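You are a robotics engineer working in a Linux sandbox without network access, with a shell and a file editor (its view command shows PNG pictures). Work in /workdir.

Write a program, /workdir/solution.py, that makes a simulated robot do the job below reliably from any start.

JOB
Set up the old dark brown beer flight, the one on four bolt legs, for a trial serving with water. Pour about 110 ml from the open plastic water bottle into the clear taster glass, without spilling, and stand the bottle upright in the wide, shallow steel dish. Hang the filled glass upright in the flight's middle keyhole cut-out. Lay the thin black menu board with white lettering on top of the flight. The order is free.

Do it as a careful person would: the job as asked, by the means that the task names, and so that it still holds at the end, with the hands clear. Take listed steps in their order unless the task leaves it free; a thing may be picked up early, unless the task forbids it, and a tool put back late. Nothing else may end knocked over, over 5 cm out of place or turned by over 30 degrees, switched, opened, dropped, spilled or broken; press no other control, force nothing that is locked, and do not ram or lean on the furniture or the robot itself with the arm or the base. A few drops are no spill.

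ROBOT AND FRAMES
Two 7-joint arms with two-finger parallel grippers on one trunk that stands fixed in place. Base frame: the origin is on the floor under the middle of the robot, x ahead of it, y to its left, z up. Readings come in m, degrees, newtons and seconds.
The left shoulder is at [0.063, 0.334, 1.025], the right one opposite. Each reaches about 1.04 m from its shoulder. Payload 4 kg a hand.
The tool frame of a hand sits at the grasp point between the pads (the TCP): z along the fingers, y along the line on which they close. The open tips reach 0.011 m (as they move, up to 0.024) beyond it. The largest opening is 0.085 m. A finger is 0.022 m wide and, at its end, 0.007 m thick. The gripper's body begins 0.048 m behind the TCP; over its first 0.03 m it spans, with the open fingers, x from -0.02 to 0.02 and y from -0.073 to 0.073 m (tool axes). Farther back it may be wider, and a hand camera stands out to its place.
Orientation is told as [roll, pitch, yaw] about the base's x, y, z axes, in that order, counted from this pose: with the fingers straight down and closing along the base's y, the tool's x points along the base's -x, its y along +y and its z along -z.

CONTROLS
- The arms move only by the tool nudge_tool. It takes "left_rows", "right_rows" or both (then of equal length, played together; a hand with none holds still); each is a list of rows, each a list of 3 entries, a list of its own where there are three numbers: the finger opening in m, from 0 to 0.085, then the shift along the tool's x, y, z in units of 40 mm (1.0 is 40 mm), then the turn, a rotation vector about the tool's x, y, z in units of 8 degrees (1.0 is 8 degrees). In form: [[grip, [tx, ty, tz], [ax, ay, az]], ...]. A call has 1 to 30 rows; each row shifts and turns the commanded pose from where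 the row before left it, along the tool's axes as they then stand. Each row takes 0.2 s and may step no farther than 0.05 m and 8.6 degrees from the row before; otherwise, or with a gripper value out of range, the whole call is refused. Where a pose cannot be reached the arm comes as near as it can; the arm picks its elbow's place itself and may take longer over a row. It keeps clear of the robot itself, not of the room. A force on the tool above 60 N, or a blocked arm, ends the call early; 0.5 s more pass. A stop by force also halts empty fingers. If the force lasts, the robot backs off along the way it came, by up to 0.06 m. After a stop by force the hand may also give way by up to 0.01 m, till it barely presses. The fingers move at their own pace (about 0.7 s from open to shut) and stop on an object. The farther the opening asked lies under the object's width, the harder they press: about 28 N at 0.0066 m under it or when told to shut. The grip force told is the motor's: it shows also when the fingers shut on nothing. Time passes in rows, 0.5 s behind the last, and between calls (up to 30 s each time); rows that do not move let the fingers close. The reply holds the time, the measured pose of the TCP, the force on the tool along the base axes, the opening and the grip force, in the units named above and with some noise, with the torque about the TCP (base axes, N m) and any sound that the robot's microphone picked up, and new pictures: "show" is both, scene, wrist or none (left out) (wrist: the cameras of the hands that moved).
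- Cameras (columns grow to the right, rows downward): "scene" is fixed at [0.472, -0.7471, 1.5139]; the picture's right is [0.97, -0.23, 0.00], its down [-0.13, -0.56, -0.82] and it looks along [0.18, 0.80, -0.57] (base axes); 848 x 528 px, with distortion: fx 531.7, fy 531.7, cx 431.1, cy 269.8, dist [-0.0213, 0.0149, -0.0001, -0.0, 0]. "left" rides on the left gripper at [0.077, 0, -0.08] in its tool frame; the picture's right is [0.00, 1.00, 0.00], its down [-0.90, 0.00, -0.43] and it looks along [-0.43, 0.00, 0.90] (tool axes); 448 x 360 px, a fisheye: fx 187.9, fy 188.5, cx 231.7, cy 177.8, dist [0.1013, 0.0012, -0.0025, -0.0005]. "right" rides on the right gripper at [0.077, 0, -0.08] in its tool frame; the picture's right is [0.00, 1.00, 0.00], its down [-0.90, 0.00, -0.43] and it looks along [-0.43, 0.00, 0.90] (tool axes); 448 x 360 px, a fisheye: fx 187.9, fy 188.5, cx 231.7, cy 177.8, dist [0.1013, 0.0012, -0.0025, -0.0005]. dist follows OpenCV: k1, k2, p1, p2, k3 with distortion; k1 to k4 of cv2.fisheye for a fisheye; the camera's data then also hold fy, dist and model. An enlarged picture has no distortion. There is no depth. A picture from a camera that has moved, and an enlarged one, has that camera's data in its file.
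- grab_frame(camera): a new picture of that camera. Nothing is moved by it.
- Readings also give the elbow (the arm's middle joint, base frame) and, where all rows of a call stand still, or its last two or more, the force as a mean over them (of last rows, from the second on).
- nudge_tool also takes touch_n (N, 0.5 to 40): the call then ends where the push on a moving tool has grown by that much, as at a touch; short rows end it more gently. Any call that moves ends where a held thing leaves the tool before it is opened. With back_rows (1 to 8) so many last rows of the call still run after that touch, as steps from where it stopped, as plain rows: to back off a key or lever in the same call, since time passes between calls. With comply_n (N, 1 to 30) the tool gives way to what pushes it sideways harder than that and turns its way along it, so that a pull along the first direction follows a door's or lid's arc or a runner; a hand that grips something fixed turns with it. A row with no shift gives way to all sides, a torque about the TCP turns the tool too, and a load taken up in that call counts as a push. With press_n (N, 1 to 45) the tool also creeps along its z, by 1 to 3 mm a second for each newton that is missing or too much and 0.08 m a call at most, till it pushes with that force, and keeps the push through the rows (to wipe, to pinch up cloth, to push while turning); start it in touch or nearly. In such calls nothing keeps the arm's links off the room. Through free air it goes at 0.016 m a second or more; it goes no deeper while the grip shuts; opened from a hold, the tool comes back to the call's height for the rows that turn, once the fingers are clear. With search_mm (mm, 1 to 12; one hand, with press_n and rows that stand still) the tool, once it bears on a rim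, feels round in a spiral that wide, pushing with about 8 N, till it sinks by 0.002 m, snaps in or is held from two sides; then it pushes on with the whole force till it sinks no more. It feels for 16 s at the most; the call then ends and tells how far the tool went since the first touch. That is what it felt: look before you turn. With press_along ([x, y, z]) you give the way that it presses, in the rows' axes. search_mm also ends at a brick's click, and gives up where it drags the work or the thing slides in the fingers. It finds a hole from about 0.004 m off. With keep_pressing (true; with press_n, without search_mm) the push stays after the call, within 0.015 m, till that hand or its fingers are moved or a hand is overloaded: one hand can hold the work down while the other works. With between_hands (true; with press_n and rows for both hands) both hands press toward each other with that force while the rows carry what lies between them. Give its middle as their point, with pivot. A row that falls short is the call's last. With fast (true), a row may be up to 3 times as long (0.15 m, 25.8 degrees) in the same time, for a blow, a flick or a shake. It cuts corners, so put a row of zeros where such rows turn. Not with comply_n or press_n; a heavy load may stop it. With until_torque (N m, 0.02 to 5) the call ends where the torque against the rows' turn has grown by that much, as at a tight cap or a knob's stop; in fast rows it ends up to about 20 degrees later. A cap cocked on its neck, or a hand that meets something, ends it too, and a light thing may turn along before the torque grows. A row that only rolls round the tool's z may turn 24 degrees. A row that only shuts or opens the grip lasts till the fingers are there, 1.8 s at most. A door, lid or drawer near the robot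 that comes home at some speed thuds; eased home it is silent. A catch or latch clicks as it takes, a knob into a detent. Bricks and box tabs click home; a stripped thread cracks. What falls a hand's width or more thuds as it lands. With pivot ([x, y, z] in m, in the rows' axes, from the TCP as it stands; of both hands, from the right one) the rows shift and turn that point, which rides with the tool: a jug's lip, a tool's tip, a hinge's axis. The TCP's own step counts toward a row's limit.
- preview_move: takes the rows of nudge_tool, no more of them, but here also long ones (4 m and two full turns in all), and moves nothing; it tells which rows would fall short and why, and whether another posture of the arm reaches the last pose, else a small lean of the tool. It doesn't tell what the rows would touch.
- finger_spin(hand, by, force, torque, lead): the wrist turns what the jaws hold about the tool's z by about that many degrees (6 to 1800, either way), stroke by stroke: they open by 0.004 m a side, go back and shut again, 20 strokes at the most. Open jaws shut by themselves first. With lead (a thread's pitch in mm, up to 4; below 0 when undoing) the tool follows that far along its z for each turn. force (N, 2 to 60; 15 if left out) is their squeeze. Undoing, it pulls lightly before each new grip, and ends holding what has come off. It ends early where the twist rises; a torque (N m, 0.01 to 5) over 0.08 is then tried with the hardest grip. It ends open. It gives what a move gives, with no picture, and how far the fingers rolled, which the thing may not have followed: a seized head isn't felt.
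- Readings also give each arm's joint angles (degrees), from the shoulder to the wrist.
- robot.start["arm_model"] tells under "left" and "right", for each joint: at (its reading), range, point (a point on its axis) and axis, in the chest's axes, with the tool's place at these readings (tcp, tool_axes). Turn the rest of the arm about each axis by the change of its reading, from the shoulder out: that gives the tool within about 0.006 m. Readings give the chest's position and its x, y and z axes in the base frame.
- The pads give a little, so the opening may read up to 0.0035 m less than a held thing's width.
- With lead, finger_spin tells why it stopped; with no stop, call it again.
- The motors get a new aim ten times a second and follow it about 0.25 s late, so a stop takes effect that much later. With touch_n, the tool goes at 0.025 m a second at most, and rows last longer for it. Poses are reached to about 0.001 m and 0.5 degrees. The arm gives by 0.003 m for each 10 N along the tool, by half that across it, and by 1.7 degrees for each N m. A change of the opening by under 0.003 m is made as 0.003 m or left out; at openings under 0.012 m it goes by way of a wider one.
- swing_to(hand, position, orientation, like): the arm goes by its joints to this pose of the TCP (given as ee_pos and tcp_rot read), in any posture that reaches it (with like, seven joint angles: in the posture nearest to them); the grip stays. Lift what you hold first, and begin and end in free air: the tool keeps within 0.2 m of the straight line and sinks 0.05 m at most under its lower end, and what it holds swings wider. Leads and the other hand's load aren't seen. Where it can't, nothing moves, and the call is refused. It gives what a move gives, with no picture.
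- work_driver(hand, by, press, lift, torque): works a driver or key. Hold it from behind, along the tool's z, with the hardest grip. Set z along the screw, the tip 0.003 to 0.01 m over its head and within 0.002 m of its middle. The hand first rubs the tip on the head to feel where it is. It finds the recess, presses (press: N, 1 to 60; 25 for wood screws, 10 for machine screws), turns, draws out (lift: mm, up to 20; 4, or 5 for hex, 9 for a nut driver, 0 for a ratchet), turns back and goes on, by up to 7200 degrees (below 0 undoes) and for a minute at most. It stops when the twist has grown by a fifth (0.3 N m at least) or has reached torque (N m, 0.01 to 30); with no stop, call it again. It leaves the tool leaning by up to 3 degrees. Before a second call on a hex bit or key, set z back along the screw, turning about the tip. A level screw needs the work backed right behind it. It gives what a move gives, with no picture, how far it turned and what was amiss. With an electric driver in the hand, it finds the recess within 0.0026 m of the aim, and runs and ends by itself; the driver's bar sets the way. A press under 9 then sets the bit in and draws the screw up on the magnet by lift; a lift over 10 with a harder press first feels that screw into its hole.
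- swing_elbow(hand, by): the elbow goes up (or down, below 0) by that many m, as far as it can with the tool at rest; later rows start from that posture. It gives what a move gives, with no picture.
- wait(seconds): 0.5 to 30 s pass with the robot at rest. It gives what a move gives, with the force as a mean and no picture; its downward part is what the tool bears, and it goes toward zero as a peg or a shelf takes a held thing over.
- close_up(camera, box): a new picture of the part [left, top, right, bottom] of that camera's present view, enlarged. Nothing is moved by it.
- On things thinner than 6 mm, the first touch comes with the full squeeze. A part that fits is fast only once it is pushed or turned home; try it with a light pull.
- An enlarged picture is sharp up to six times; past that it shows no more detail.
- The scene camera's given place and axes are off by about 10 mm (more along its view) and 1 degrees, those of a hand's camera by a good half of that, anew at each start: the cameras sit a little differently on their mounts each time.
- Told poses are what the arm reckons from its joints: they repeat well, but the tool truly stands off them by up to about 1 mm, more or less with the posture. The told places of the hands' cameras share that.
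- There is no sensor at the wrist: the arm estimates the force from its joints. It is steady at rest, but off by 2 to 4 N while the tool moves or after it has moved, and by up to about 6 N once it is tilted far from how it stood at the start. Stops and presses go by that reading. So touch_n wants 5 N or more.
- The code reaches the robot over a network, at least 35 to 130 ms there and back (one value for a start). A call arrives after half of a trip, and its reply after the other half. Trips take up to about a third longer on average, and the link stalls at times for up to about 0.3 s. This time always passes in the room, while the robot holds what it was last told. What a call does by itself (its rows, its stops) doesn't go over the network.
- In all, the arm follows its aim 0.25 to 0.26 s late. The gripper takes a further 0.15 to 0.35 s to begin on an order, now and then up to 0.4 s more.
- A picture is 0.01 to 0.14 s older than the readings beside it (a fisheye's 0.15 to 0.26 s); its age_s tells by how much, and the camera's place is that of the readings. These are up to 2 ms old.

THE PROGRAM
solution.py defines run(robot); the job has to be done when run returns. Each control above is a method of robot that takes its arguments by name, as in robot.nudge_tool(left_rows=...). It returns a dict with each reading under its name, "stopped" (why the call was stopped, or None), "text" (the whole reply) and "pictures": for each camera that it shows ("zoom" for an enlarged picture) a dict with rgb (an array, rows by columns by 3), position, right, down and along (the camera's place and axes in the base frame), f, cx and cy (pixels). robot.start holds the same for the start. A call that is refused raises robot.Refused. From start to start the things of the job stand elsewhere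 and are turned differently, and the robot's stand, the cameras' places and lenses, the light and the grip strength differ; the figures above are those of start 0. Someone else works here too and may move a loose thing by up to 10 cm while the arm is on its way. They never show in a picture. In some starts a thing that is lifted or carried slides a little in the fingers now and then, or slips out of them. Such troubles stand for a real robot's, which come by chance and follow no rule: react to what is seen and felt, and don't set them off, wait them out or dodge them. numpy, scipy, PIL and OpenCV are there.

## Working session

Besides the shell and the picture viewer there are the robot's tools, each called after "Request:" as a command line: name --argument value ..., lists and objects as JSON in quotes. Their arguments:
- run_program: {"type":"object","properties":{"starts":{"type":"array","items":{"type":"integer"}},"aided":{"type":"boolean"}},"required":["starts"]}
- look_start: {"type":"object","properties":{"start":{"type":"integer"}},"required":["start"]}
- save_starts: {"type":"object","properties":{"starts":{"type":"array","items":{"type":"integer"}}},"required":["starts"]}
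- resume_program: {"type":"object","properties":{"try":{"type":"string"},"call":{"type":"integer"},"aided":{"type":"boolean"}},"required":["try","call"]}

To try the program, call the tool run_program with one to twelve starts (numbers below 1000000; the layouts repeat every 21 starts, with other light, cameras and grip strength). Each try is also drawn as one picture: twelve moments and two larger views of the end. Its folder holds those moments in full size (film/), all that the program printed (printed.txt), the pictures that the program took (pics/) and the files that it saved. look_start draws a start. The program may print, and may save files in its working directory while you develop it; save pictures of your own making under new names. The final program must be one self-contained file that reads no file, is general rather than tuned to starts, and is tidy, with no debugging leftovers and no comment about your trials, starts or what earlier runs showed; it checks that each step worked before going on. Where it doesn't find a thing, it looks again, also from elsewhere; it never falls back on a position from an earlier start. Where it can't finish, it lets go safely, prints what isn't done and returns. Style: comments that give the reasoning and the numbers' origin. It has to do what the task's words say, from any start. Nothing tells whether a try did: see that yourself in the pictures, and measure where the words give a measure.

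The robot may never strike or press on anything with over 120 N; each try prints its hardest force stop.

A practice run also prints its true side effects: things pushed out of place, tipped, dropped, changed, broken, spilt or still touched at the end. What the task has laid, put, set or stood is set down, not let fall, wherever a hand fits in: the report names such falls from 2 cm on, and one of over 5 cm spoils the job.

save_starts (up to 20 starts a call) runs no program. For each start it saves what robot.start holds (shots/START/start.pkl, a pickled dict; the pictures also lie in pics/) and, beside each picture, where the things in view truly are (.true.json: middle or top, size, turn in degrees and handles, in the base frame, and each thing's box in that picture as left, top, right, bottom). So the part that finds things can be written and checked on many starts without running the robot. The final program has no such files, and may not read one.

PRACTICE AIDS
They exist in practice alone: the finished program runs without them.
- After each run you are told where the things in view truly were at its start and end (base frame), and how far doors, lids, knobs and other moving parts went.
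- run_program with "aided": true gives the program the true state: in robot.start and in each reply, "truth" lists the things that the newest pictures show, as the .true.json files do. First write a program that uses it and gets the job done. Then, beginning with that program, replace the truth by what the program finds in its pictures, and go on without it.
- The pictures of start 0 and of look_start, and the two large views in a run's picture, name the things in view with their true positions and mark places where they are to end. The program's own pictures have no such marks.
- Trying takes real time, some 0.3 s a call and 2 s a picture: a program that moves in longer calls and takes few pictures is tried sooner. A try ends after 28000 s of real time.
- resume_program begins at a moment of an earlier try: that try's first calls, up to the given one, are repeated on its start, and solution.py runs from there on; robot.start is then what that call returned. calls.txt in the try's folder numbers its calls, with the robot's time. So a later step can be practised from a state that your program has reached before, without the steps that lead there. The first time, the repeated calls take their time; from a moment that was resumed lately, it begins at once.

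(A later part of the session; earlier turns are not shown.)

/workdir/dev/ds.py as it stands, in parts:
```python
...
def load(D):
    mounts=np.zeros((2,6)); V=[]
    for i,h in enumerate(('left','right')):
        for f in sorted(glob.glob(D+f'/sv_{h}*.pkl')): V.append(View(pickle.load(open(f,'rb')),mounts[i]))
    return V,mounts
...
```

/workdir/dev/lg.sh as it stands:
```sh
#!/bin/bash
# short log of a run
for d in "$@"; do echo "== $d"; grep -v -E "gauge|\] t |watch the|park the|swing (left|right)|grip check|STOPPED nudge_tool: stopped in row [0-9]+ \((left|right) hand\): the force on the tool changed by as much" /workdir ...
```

View /workdir/pics/a.png

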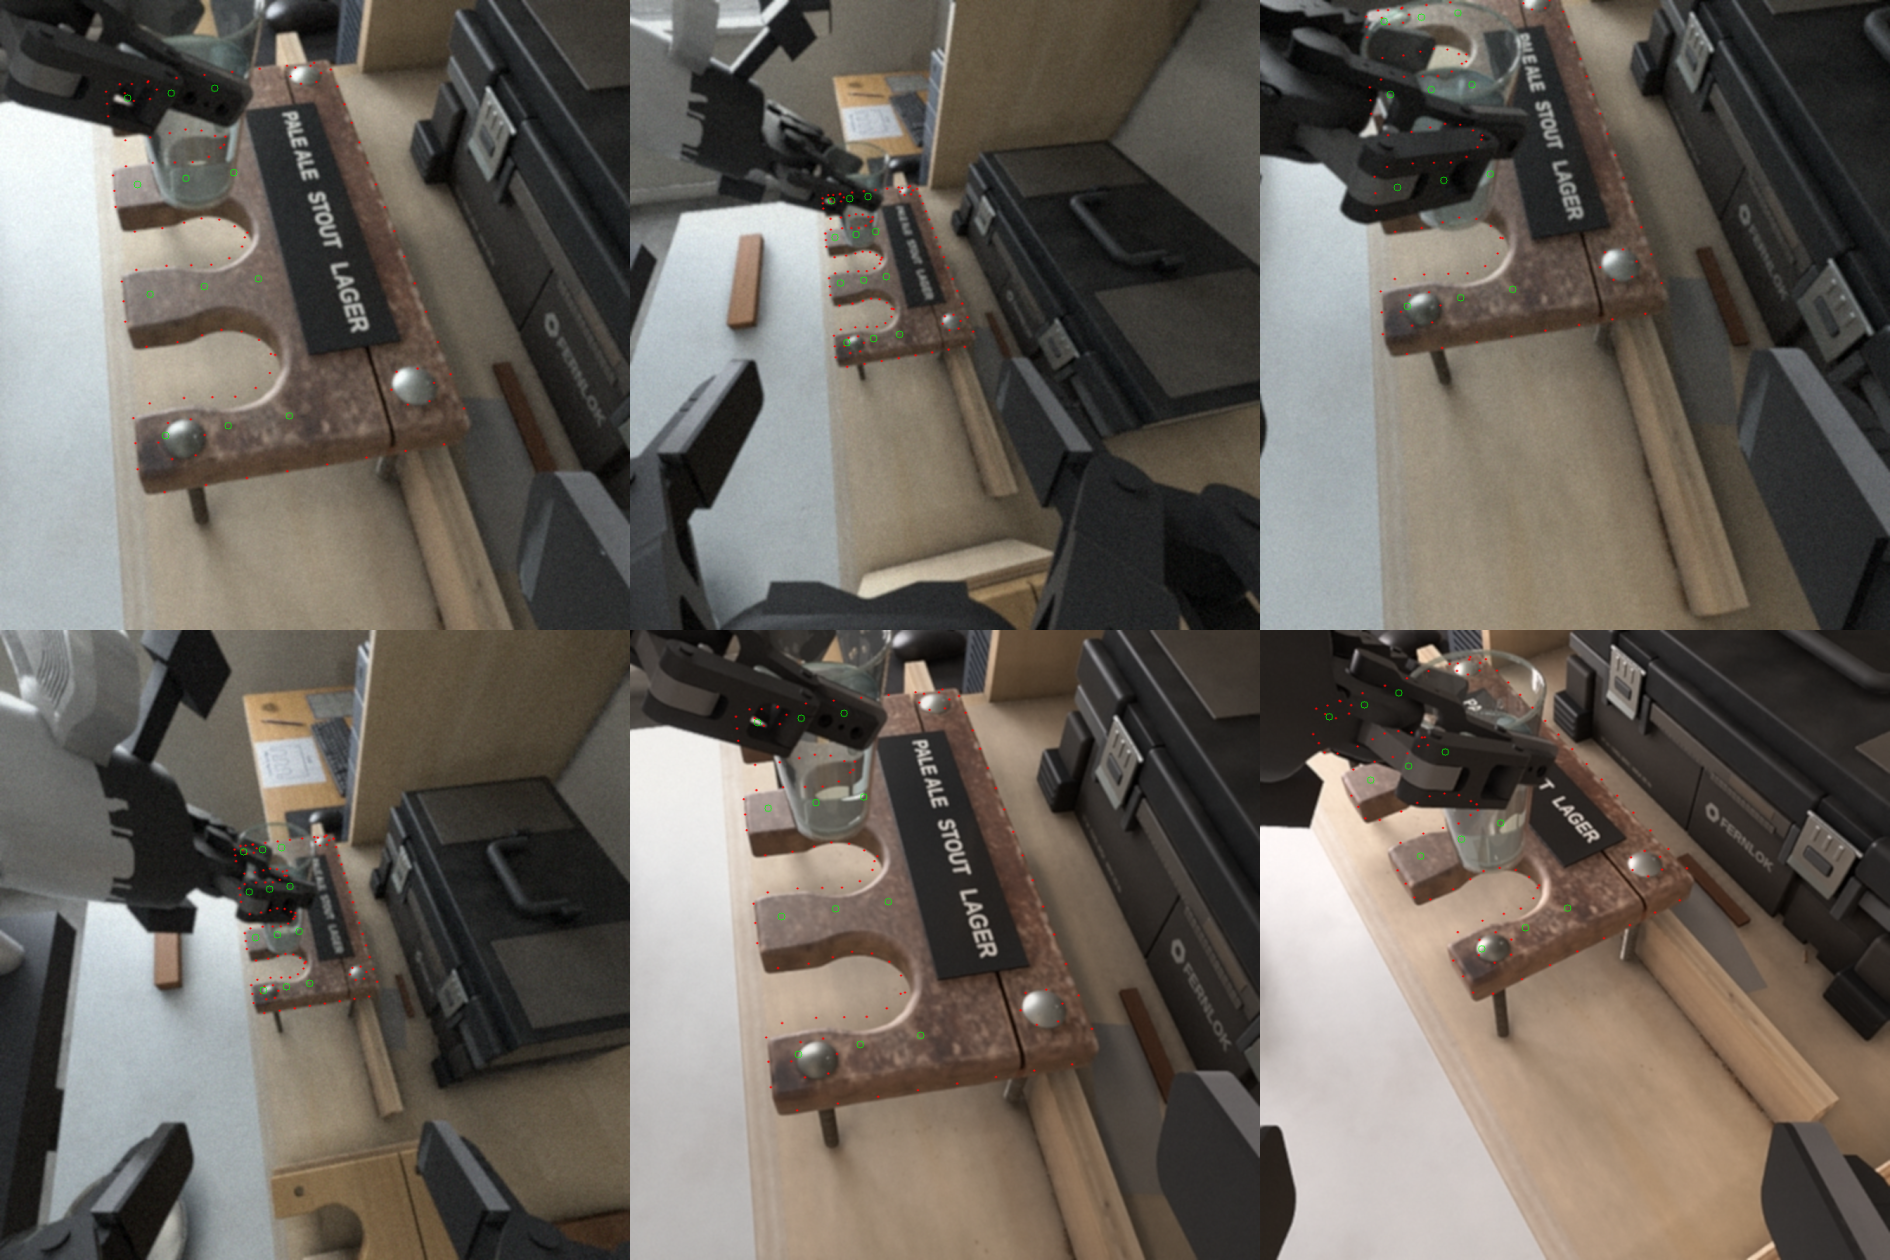

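```bash
cd /workdir; grep -n -i -B2 "refused" runs/017_start9/log.txt | cut -c1-330 | head -20; dev/lg.sh 017_start7; cat dev/plan_test.py dev/t14.py
```

```text
126-c163 244.3 watch the dish: 52 of 117, cost 3.6
127-c163 244.3 route cost 0.0; watch az 0 pitch 30 at [ 0.23 -0.19  1.17] cost 2.1
128:c164 244.3 Trouble while trying to stand the bottle in the dish: swing_to was refused: it found no way there; nothing moved.
--
132-c165 249.5 watch the dish: 56 of 117, cost 3.2
133-c165 249.5 route cost 0.0; watch az 0 pitch 45 at [ 0.23 -0.19  1.17] cost 1.7
134:c166 249.5 Trouble while trying to stand the bottle in the dish: swing_to was refused: it found no way there; nothing moved.
--
138-c167 252.9 watch the dish: 56 of 117, cost 3.2
139-c167 252.9 route cost 0.0; watch az 0 pitch 45 at [ 0.23 -0.19  1.17] cost 1.7
140:c168 252.9 Trouble while trying to stand the bottle in the dish: swing_to was refused: it found no way there; nothing moved.
--
144-c169 256.8 watch the dish: 55 of 117, cost 3.2
145-c169 256.8 route cost 0.0; watch az 0 pitch 45 at [ 0.23 -0.19  1.17] cost 1.7
146:c170 256.8 Trouble while trying to stand the bottle in the dish: swing_to was refused: it found no way there; nothing moved.
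== 017_start7
c26 46.7 bench 0.8590
c26 46.7 [1] detect flight at 0.859: 0.82 / 0.46 err [-0. -0.7 -1. ] tilt 0
c26 46.7 [2] detect dish at 0.859: 1.06 / 0.50 err [ 0.4 -3. -1. ] tilt 0
c26 46.7 [3] detect bottle at 0.859: 0.94 / 0.08 err [ 1.6 -2. -0.5] tilt 0
c26 46.7 [4] detect menu board at 0.879: 1.99 / 1.44 err [ 0. -0.6 -1. ] tilt 0
c26 46.7 [5] detect glass at 0.859: 0.60 / 0.25 err [ 0. -1.4 -1.5] tilt 0
c27 80.4 take the menu board: 7 of 12, cost 1.2
c27 80.4 grip az -90 pitch 65 
c31 89.5 [6] detect menu board at 0.879: 2.53 / 1.93 err [-1.1 -1. -1. ] tilt 0
c34 92.2 [7] detect menu board at 0.879: 2.31 / 1.84 err [-1.1 0.4 -1. ] tilt 0
c36 95.9 width 0.0500 force 37.6
c37 97.8 put the menu board down: 8 of 162, cost 15.4
c37 97.8 put spot 7 level 0.14 swerve 0.00 az -45 lean 28
c38 104.9 route cost 0.0; watch az 60 pitch 30 at [ 0.7 -0.13 1.17] cost 1.3
c42 112.3 [8] detect flight at 0.859: 0.78 / 0.24 err [-0.4 -2.1 -1. ] tilt 0
c45 117.7 down: False short 0.0004 
c49 122.0 [9] detect menu board at 0.968: 1.47 / 1.08 err [-1.2 -0.5 -1. ] tilt 0
c52 135.5 take the bottle: 36 of 80, cost 1.9
c52 135.5 grip az 4 pitch 20 
c56 144.7 [10] detect bottle at 0.859: 0.79 / 0.00 err [ 2. -0.6 -0.5] tilt 0
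c59 147.3 [11] detect bottle at 0.859: 0.75 / 0.00 err [ 4. -0.6 -0.5] tilt 0
c62 149.8 [12] detect bottle at 0.859: 0.70 / 0.19 err [ 0.2 -0.6 -0.5] tilt 0
c64 153.8 width 0.0584 force 37.7
c65 155.7 pour: 46 of 144, cost 10.6
c65 155.7 route cost 10.6; watch az -75 pitch 20 at [0.61 0.03 0.96] cost 0.8
c69 166.7 [13] detect glass at 0.859: 0.84 / 0.00 err [-0.4 -1. -1.5] tilt 0
c69 166.7 pour heading 0 hand 85
c74 176.5 [14] in hand bottle score 0.42 shift [-0.1 1. 1. ] turn 2.6 width 0.0584 err [1.4 1.7 0.8] tilt 1
c75 176.5 [15] detect glass at 0.859: 0.87 / 0.16 err [-0.4 -1. -1.5] tilt 0
c80 184.7 [16] in hand bottle score 0.39 shift [-1.3 -0.6 -2.4] turn -2.2 width 0.0584 err [ 0.5 -2. 0.1] tilt 45
c81 184.7 [17] detect glass at 0.859: 0.90 / 0.14 err [-0.4 -1. -1.5] tilt 0
c86 190.7 [18] in hand bottle score 0.43 shift [-0.4 -0. 0. ] turn -0.7 width 0.0584 err [ 0.5 -2.3 0. ] tilt 70
c87 190.7 [19] detect glass at 0.859: 0.88 / 0.20 err [ 0. -1. -1.5] tilt 0
c156 245.7 put the bottle down: 96 of 171, cost 1.0
c156 245.7 put spot 13 level 0.07 swerve 0.00 az 85 lean 0
c157 250.2 route cost 0.0; watch az -40 pitch 30 at [ 0.42 -0.13 1.17] cost 1.8
c161 257.5 [51] detect dish at 0.859: 1.03 / 0.00 err [-0.6 -0.6 -1. ] tilt 0
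c164 258.9 [52] in hand bottle score 0.37 shift [-0.4 -0.4 4. ] turn 3.0 width 0.0584 err [ 0.3 -0.8 0.7] tilt 3
c168 263.6 [53] in hand bottle score 0.47 shift [-0.4 0.4 -0.4] turn -0.2 width 0.0584 err [-0. -1.4 0.2] tilt 0
c170 268.5 down: True short 0.0006 
c174 274.0 [54] detect bottle at 0.874: 0.95 / 0.00 err [-0.5 -2.4 0.5] tilt 0
c180 289.1 take the glass: 35 of 60, cost 1.1
c180 289.1 grip az -10 pitch 35 
c184 297.6 [55] detect glass at 0.859: 0.88 / 0.31 err [ 0.6 -0.6 -1.5] tilt 0
c187 300.3 [56] detect glass at 0.859: 0.65 / 0.28 err [ 2.2 -0.2 -1.5] tilt 0
c189 304.4 width 0.0652 force 37.2
c190 306.3 put the glass down: 63 of 117, cost 2.6
c190 306.3 put spot 8 level 0.14 swerve 0.00 az 0 lean 0
c191 313.4 route cost 0.0; watch az 60 pitch 30 at [ 0.7 -0.13 1.17] cost 1.4
c195 321.1 [57] detect flight at 0.859: 0.70 / 0.25 err [-1.2 -2.2 -1. ] tilt 0
c198 322.5 [58] in hand glass score 0.46 shift [ 7.2 3. -11.3] turn -0.0 width 0.0624 err [-1.7 -2.8 -0.2] tilt 1
c202 328.5 [59] in hand glass score 0.58 shift [ 2. -2. 1.6] turn 2.1 width 0.0624 err [2.1 0. 1.3] tilt 1
c204 332.7 down: True short 0.0100 
c205 334.6 down: True short 0.0100 
c209 340.1 [60] detect glass at 0.905: 0.60 / 0.00 err [ 4.1 -1.1 -2.5] tilt 4
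c211 347.8 Done, with 113 ml in the glass.
c211 347.8 end cpu 45
82/6.1 82.5/16.2 83/24.3 83.5/34.7 84/43.9 84.5/54.3 85/66.1 85/75.4 85/81.8 85/82.7 85/90.2 85/91.9 85/95.3 85/97.9 85.5/98.8 86/104.1 86.5/109.6 86.5/113.3 
# dry run of the planner on a layout, with a fake robot that follows my own kinematics
from ds import *
import main
class Fake:
    class Refused(Exception): pass
    def __init__(s,n): s.start=pickle.load(open(f'/workdir/shots/{n}/start.pkl','rb'))
def dry(n,shift=None,verbose=True):
    job=Job(Fake(n)); T=truth_of(n)
    for m in range(n+21,40,21):
        for k,v in truth_of(m).items(): T.setdefault(k,v)
    out=[]; main.note=lambda t,**d: out.append(t)
    job.bench=.86
    for th in THINGS: job.at[th]=T[th.name]
    job.furniture=[block(job.at[FLIGHT],(np.ptp(x)/2,np.ptp(y)/2),*z,middle=(np.mean(x),np.mean(y))) for x,y,z in FURNITURE]
    if shift: shift(job)
    job.offcut=[block(job.at[BOARD],(0.02,0.1),-OFFCUT,0)]
    def setq(a,q):
        p=a.forward(q[None])[0][0]; job.readings[a.side+'_joint angles']=q; job.readings[a.side+'_ee_pos']=place(p)
        job.readings[a.side+'_tcp_rot']=Rotation.from_matrix(p[:3,:3]@FINGERS_DOWN).as_euler('xyz',degrees=True)
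    for a in(job.left,job.right):
        def swing(goal,q,a=a):
            setq(a,a.solve(np.array(q,float)[None],goal[None],20)[0][0]); a.aim=goal
        def follow(poses,a=a,**k):
            q=a.joints[None]
            for p in poses: q,m=a.solve(q,p[None],2)
            setq(a,q[0]); a.aim=poses[-1]
            if m[0]>.004: return 'short'
        def set_opening(o,a=a): a.opening=o; job.readings[a.side+'_grip_width']=o if o>.06 else o+.014
        a.swing,a.follow,a.set_opening=swing,follow,set_opening
        p,az,pi=SURVEY[-1]; swing(aimed(np.multiply(p,(1,a.sign,1)),a.sign*az,pi),(10,0,0,80,10,55,-45))
    job.look_again=lambda *a:None; job.check_grip=lambda *a:None
    def dose(way): job.tip(way,READY,88); job.water=110
    job.dose=dose
    t=time.time(); res='ok'
    try:
        for st in(job.lay_board,job.pour,job.stand_bottle,job.hang_glass): st()
        for a in(job.left,job.right): job.withdraw(a)
    except Trouble as e: res='FAIL %s'%e
    return res,out,time.time()-t,job
if __name__=='__main__':
    for n in map(int,sys.argv[2:]):
        res,out,t,job=dry(n)
        if sys.argv[1]=='v': print(n,res,'%.0fs'%t); print('\n'.join(out))
        else: print(n,res,'%.0fs'%t,' | '.join(o.split(': ')[1].replace(' of ','/').replace(', cost','') for o in out if ', cost' in o and 'park' not in o))
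from plan_test import *
rng=np.random.default_rng(int(sys.argv[1]))
for i in range(int(sys.argv[2])):
    n=int(rng.integers(21)); th=[GLASS,BOTTLE,DISH,BOARD][i%4]; info=[]
    def shift(job):
        for _ in range(200):
            d=circle(rng.uniform(.04,.1),0,rng.uniform(0,360)); p=frame(d)@job.at[th]
            if th is BOARD: p=p@turn(Z,rng.uniform(-25,25))
            bl=np.array(job.thing_blocks(without=(th,))+job.furniture)
            if clearance(carried(p,skin(th))[None],bl).min()>.02 and place(p)[0]-th.half[0]>.32: break
        job.at[th]=p; info.append(place(p).round(2))
    res,out,t,job=dry(n,shift)
    print(n,th.name,info[0],res,' | '.join(o.split(' cost ')[1] for o in out if ', cost' in o),flush=True)
```

View /workdir/start0/pics/000_scene.png

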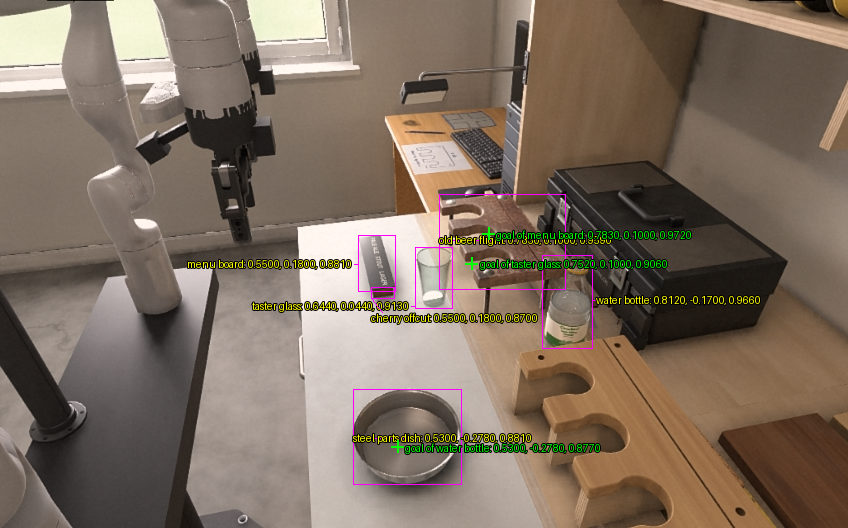

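```bash
cd /workdir; ls runs/017_start9 | head -30 | tr '\n' ' '; ls runs/017_start9/film; ls runs/*.png 2>/dev/null; python3 - <<'E'
import pickle,numpy as np
s=pickle.load(open('/workdir/shots/0/start.pkl','rb'))
m=s['arm_model']['left']
for k in m: print(k,np.round(m[k],3).tolist())
E
```

```text
calls.txt film film.png log.txt n001.pkl n002.pkl n003.pkl n004.pkl n005.pkl n006.pkl n007.pkl n008.pkl n009.pkl n010.pkl n011.pkl n012.pkl n013.pkl n014.pkl n015.pkl n016.pkl n017.pkl n018.pkl n019.pkl n020.pkl n021.pkl n022.pkl n023.pkl n024.pkl n025.pkl n026.pkl 00_0s.png
01_24s.png
02_75s.png
03_92s.png
04_111s.png
05_132s.png
06_167s.png
07_196s.png
08_237s.png
09_280s.png
10_330s.png
11_379s.png
at [33.47, 6.33, -1.06, 75.83, 0.16, 97.86, 145.37]
range [[-175.0, 175.0], [-126.0, 126.0], [-175.0, 175.0], [2.0, 145.0], [-175.0, 175.0], [-117.0, 117.0], [-175.0, 175.0]]
point [[0.06, 0.33, -0.128], [0.063, 0.334, 0.0], [0.086, 0.327, 0.209], [0.102, 0.309, 0.418], [0.268, 0.187, 0.447], [0.354, 0.127, 0.461], [0.354, 0.127, 0.294]]
axis [[0.0, 0.0, -1.0], [0.552, 0.834, 0.0], [0.092, -0.061, 0.994], [0.567, 0.824, -0.002], [0.816, -0.561, 0.136], [0.567, 0.824, 0.001], [0.0, 0.001, -1.0]]Traceback (most recent call last):
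  File "<stdin>", line 4, in <module>
    return _wrapfunc(a, 'round', decimals=decimals, out=out)
    return _wrapit(obj, method, *args, **kwds)
    result = getattr(arr, method)(*args, **kwds)
numpy._core._exceptions._UFuncOutputCastingError: Cannot cast ufunc 'multiply' output from dtype('float64') to dtype('bool') with casting rule 'same_kind'
```

```bash
cd /workdir; for r in 016_start1 016_start2 016_start3 017_start4 017_start7 017_start9 017_start17 015_start0; do grep -E "\] t " runs/$r/log.txt | awk '{printf "%s ", $13}' ; echo; done; grep -h -A1 "STOPPED" runs/017_start7/log.txt | cut -c1-300
```

```text
0.81 0.82 0.77 0.79 0.82 0.82 0.81 0.84 0.81 0.84 0.84 0.81 0.81 0.85 0.82 0.81 0.77 0.81 0.80 0.79 0.81 0.78 0.79 0.77 0.78 0.80 0.79 0.80 0.80 0.78 0.78 0.78 0.77 0.77 0.81 
0.76 0.74 0.74 0.72 0.72 0.75 0.75 0.76 0.73 0.75 0.75 0.73 0.76 0.77 0.79 0.80 0.77 0.73 0.78 0.73 0.76 0.74 0.71 0.71 0.72 0.76 0.72 0.73 0.76 0.75 0.73 0.71 0.73 
0.68 0.65 0.69 0.70 0.69 0.68 0.70 0.72 0.70 0.69 0.70 0.63 0.65 0.65 0.62 0.62 0.65 0.61 0.70 0.64 0.59 0.66 0.68 0.65 0.65 0.65 0.62 0.59 0.67 0.73 
0.82 0.81 0.83 0.80 0.80 0.78 0.78 0.83 0.82 0.82 0.82 0.80 0.79 0.79 0.76 0.79 0.83 0.78 0.79 0.83 0.73 0.79 0.77 0.80 0.76 0.78 0.77 0.75 0.81 0.74 
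0.88 0.89 0.89 0.92 0.91 0.89 0.90 0.85 0.89 0.88 0.84 0.86 0.82 0.83 0.87 0.88 0.86 0.82 0.89 0.84 0.90 0.83 0.84 0.86 0.86 0.84 0.86 0.84 0.83 0.84 0.83 
0.72 0.66 0.71 0.73 0.67 0.66 0.70 0.65 0.64 0.68 0.63 0.67 0.69 0.71 0.65 0.67 0.73 0.71 0.68 0.66 0.68 0.66 0.73 0.71 0.69 0.71 0.72 0.72 0.71 0.72 0.73 0.72 
0.77 0.78 0.79 0.78 0.81 0.83 0.83 0.82 0.81 0.80 0.81 0.79 0.78 0.75 0.77 0.73 0.77 0.75 0.78 0.78 0.78 0.75 0.79 0.75 0.78 0.78 0.77 0.79 0.82 0.81 0.83 
0.73 0.75 0.77 0.75 0.77 0.78 0.75 0.78 0.75 0.77 0.76 0.72 0.71 0.75 0.78 0.74 0.74 0.76 0.74 0.74 0.78 0.77 0.75 0.75 0.75 0.74 0.79 0.77 0.74 0.78 
c170 268.5 STOPPED nudge_tool: stopped in row 15 (right hand): the force on the tool changed by as much as was asked; the commanded pose now lies on the row's line, as far along as the tool got
c170 268.5 down: True short 0.0006 joints [-53.   72.2 -74.9  71.3   0.3  69.1  89.7]
--
c204 332.7 STOPPED nudge_tool: stopped in row 10 (left hand): the force on the tool changed by as much as was asked; the commanded pose now lies on the row's line, as far along as the tool got
c204 332.7 down: True short 0.0100 joints [ 29.6  41.8   8.2  79.8  58.7  18.1 -76.6]
c205 334.6 STOPPED nudge_tool: stopped in row 6 (left hand): the force on the tool changed by as much as was asked; the commanded pose now lies on the row's line, as far along as the tool got
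c205 334.6 down: True short 0.0100 joints [ 29.8  41.7   8.5  79.9  58.7  17.9 -76.7]
```

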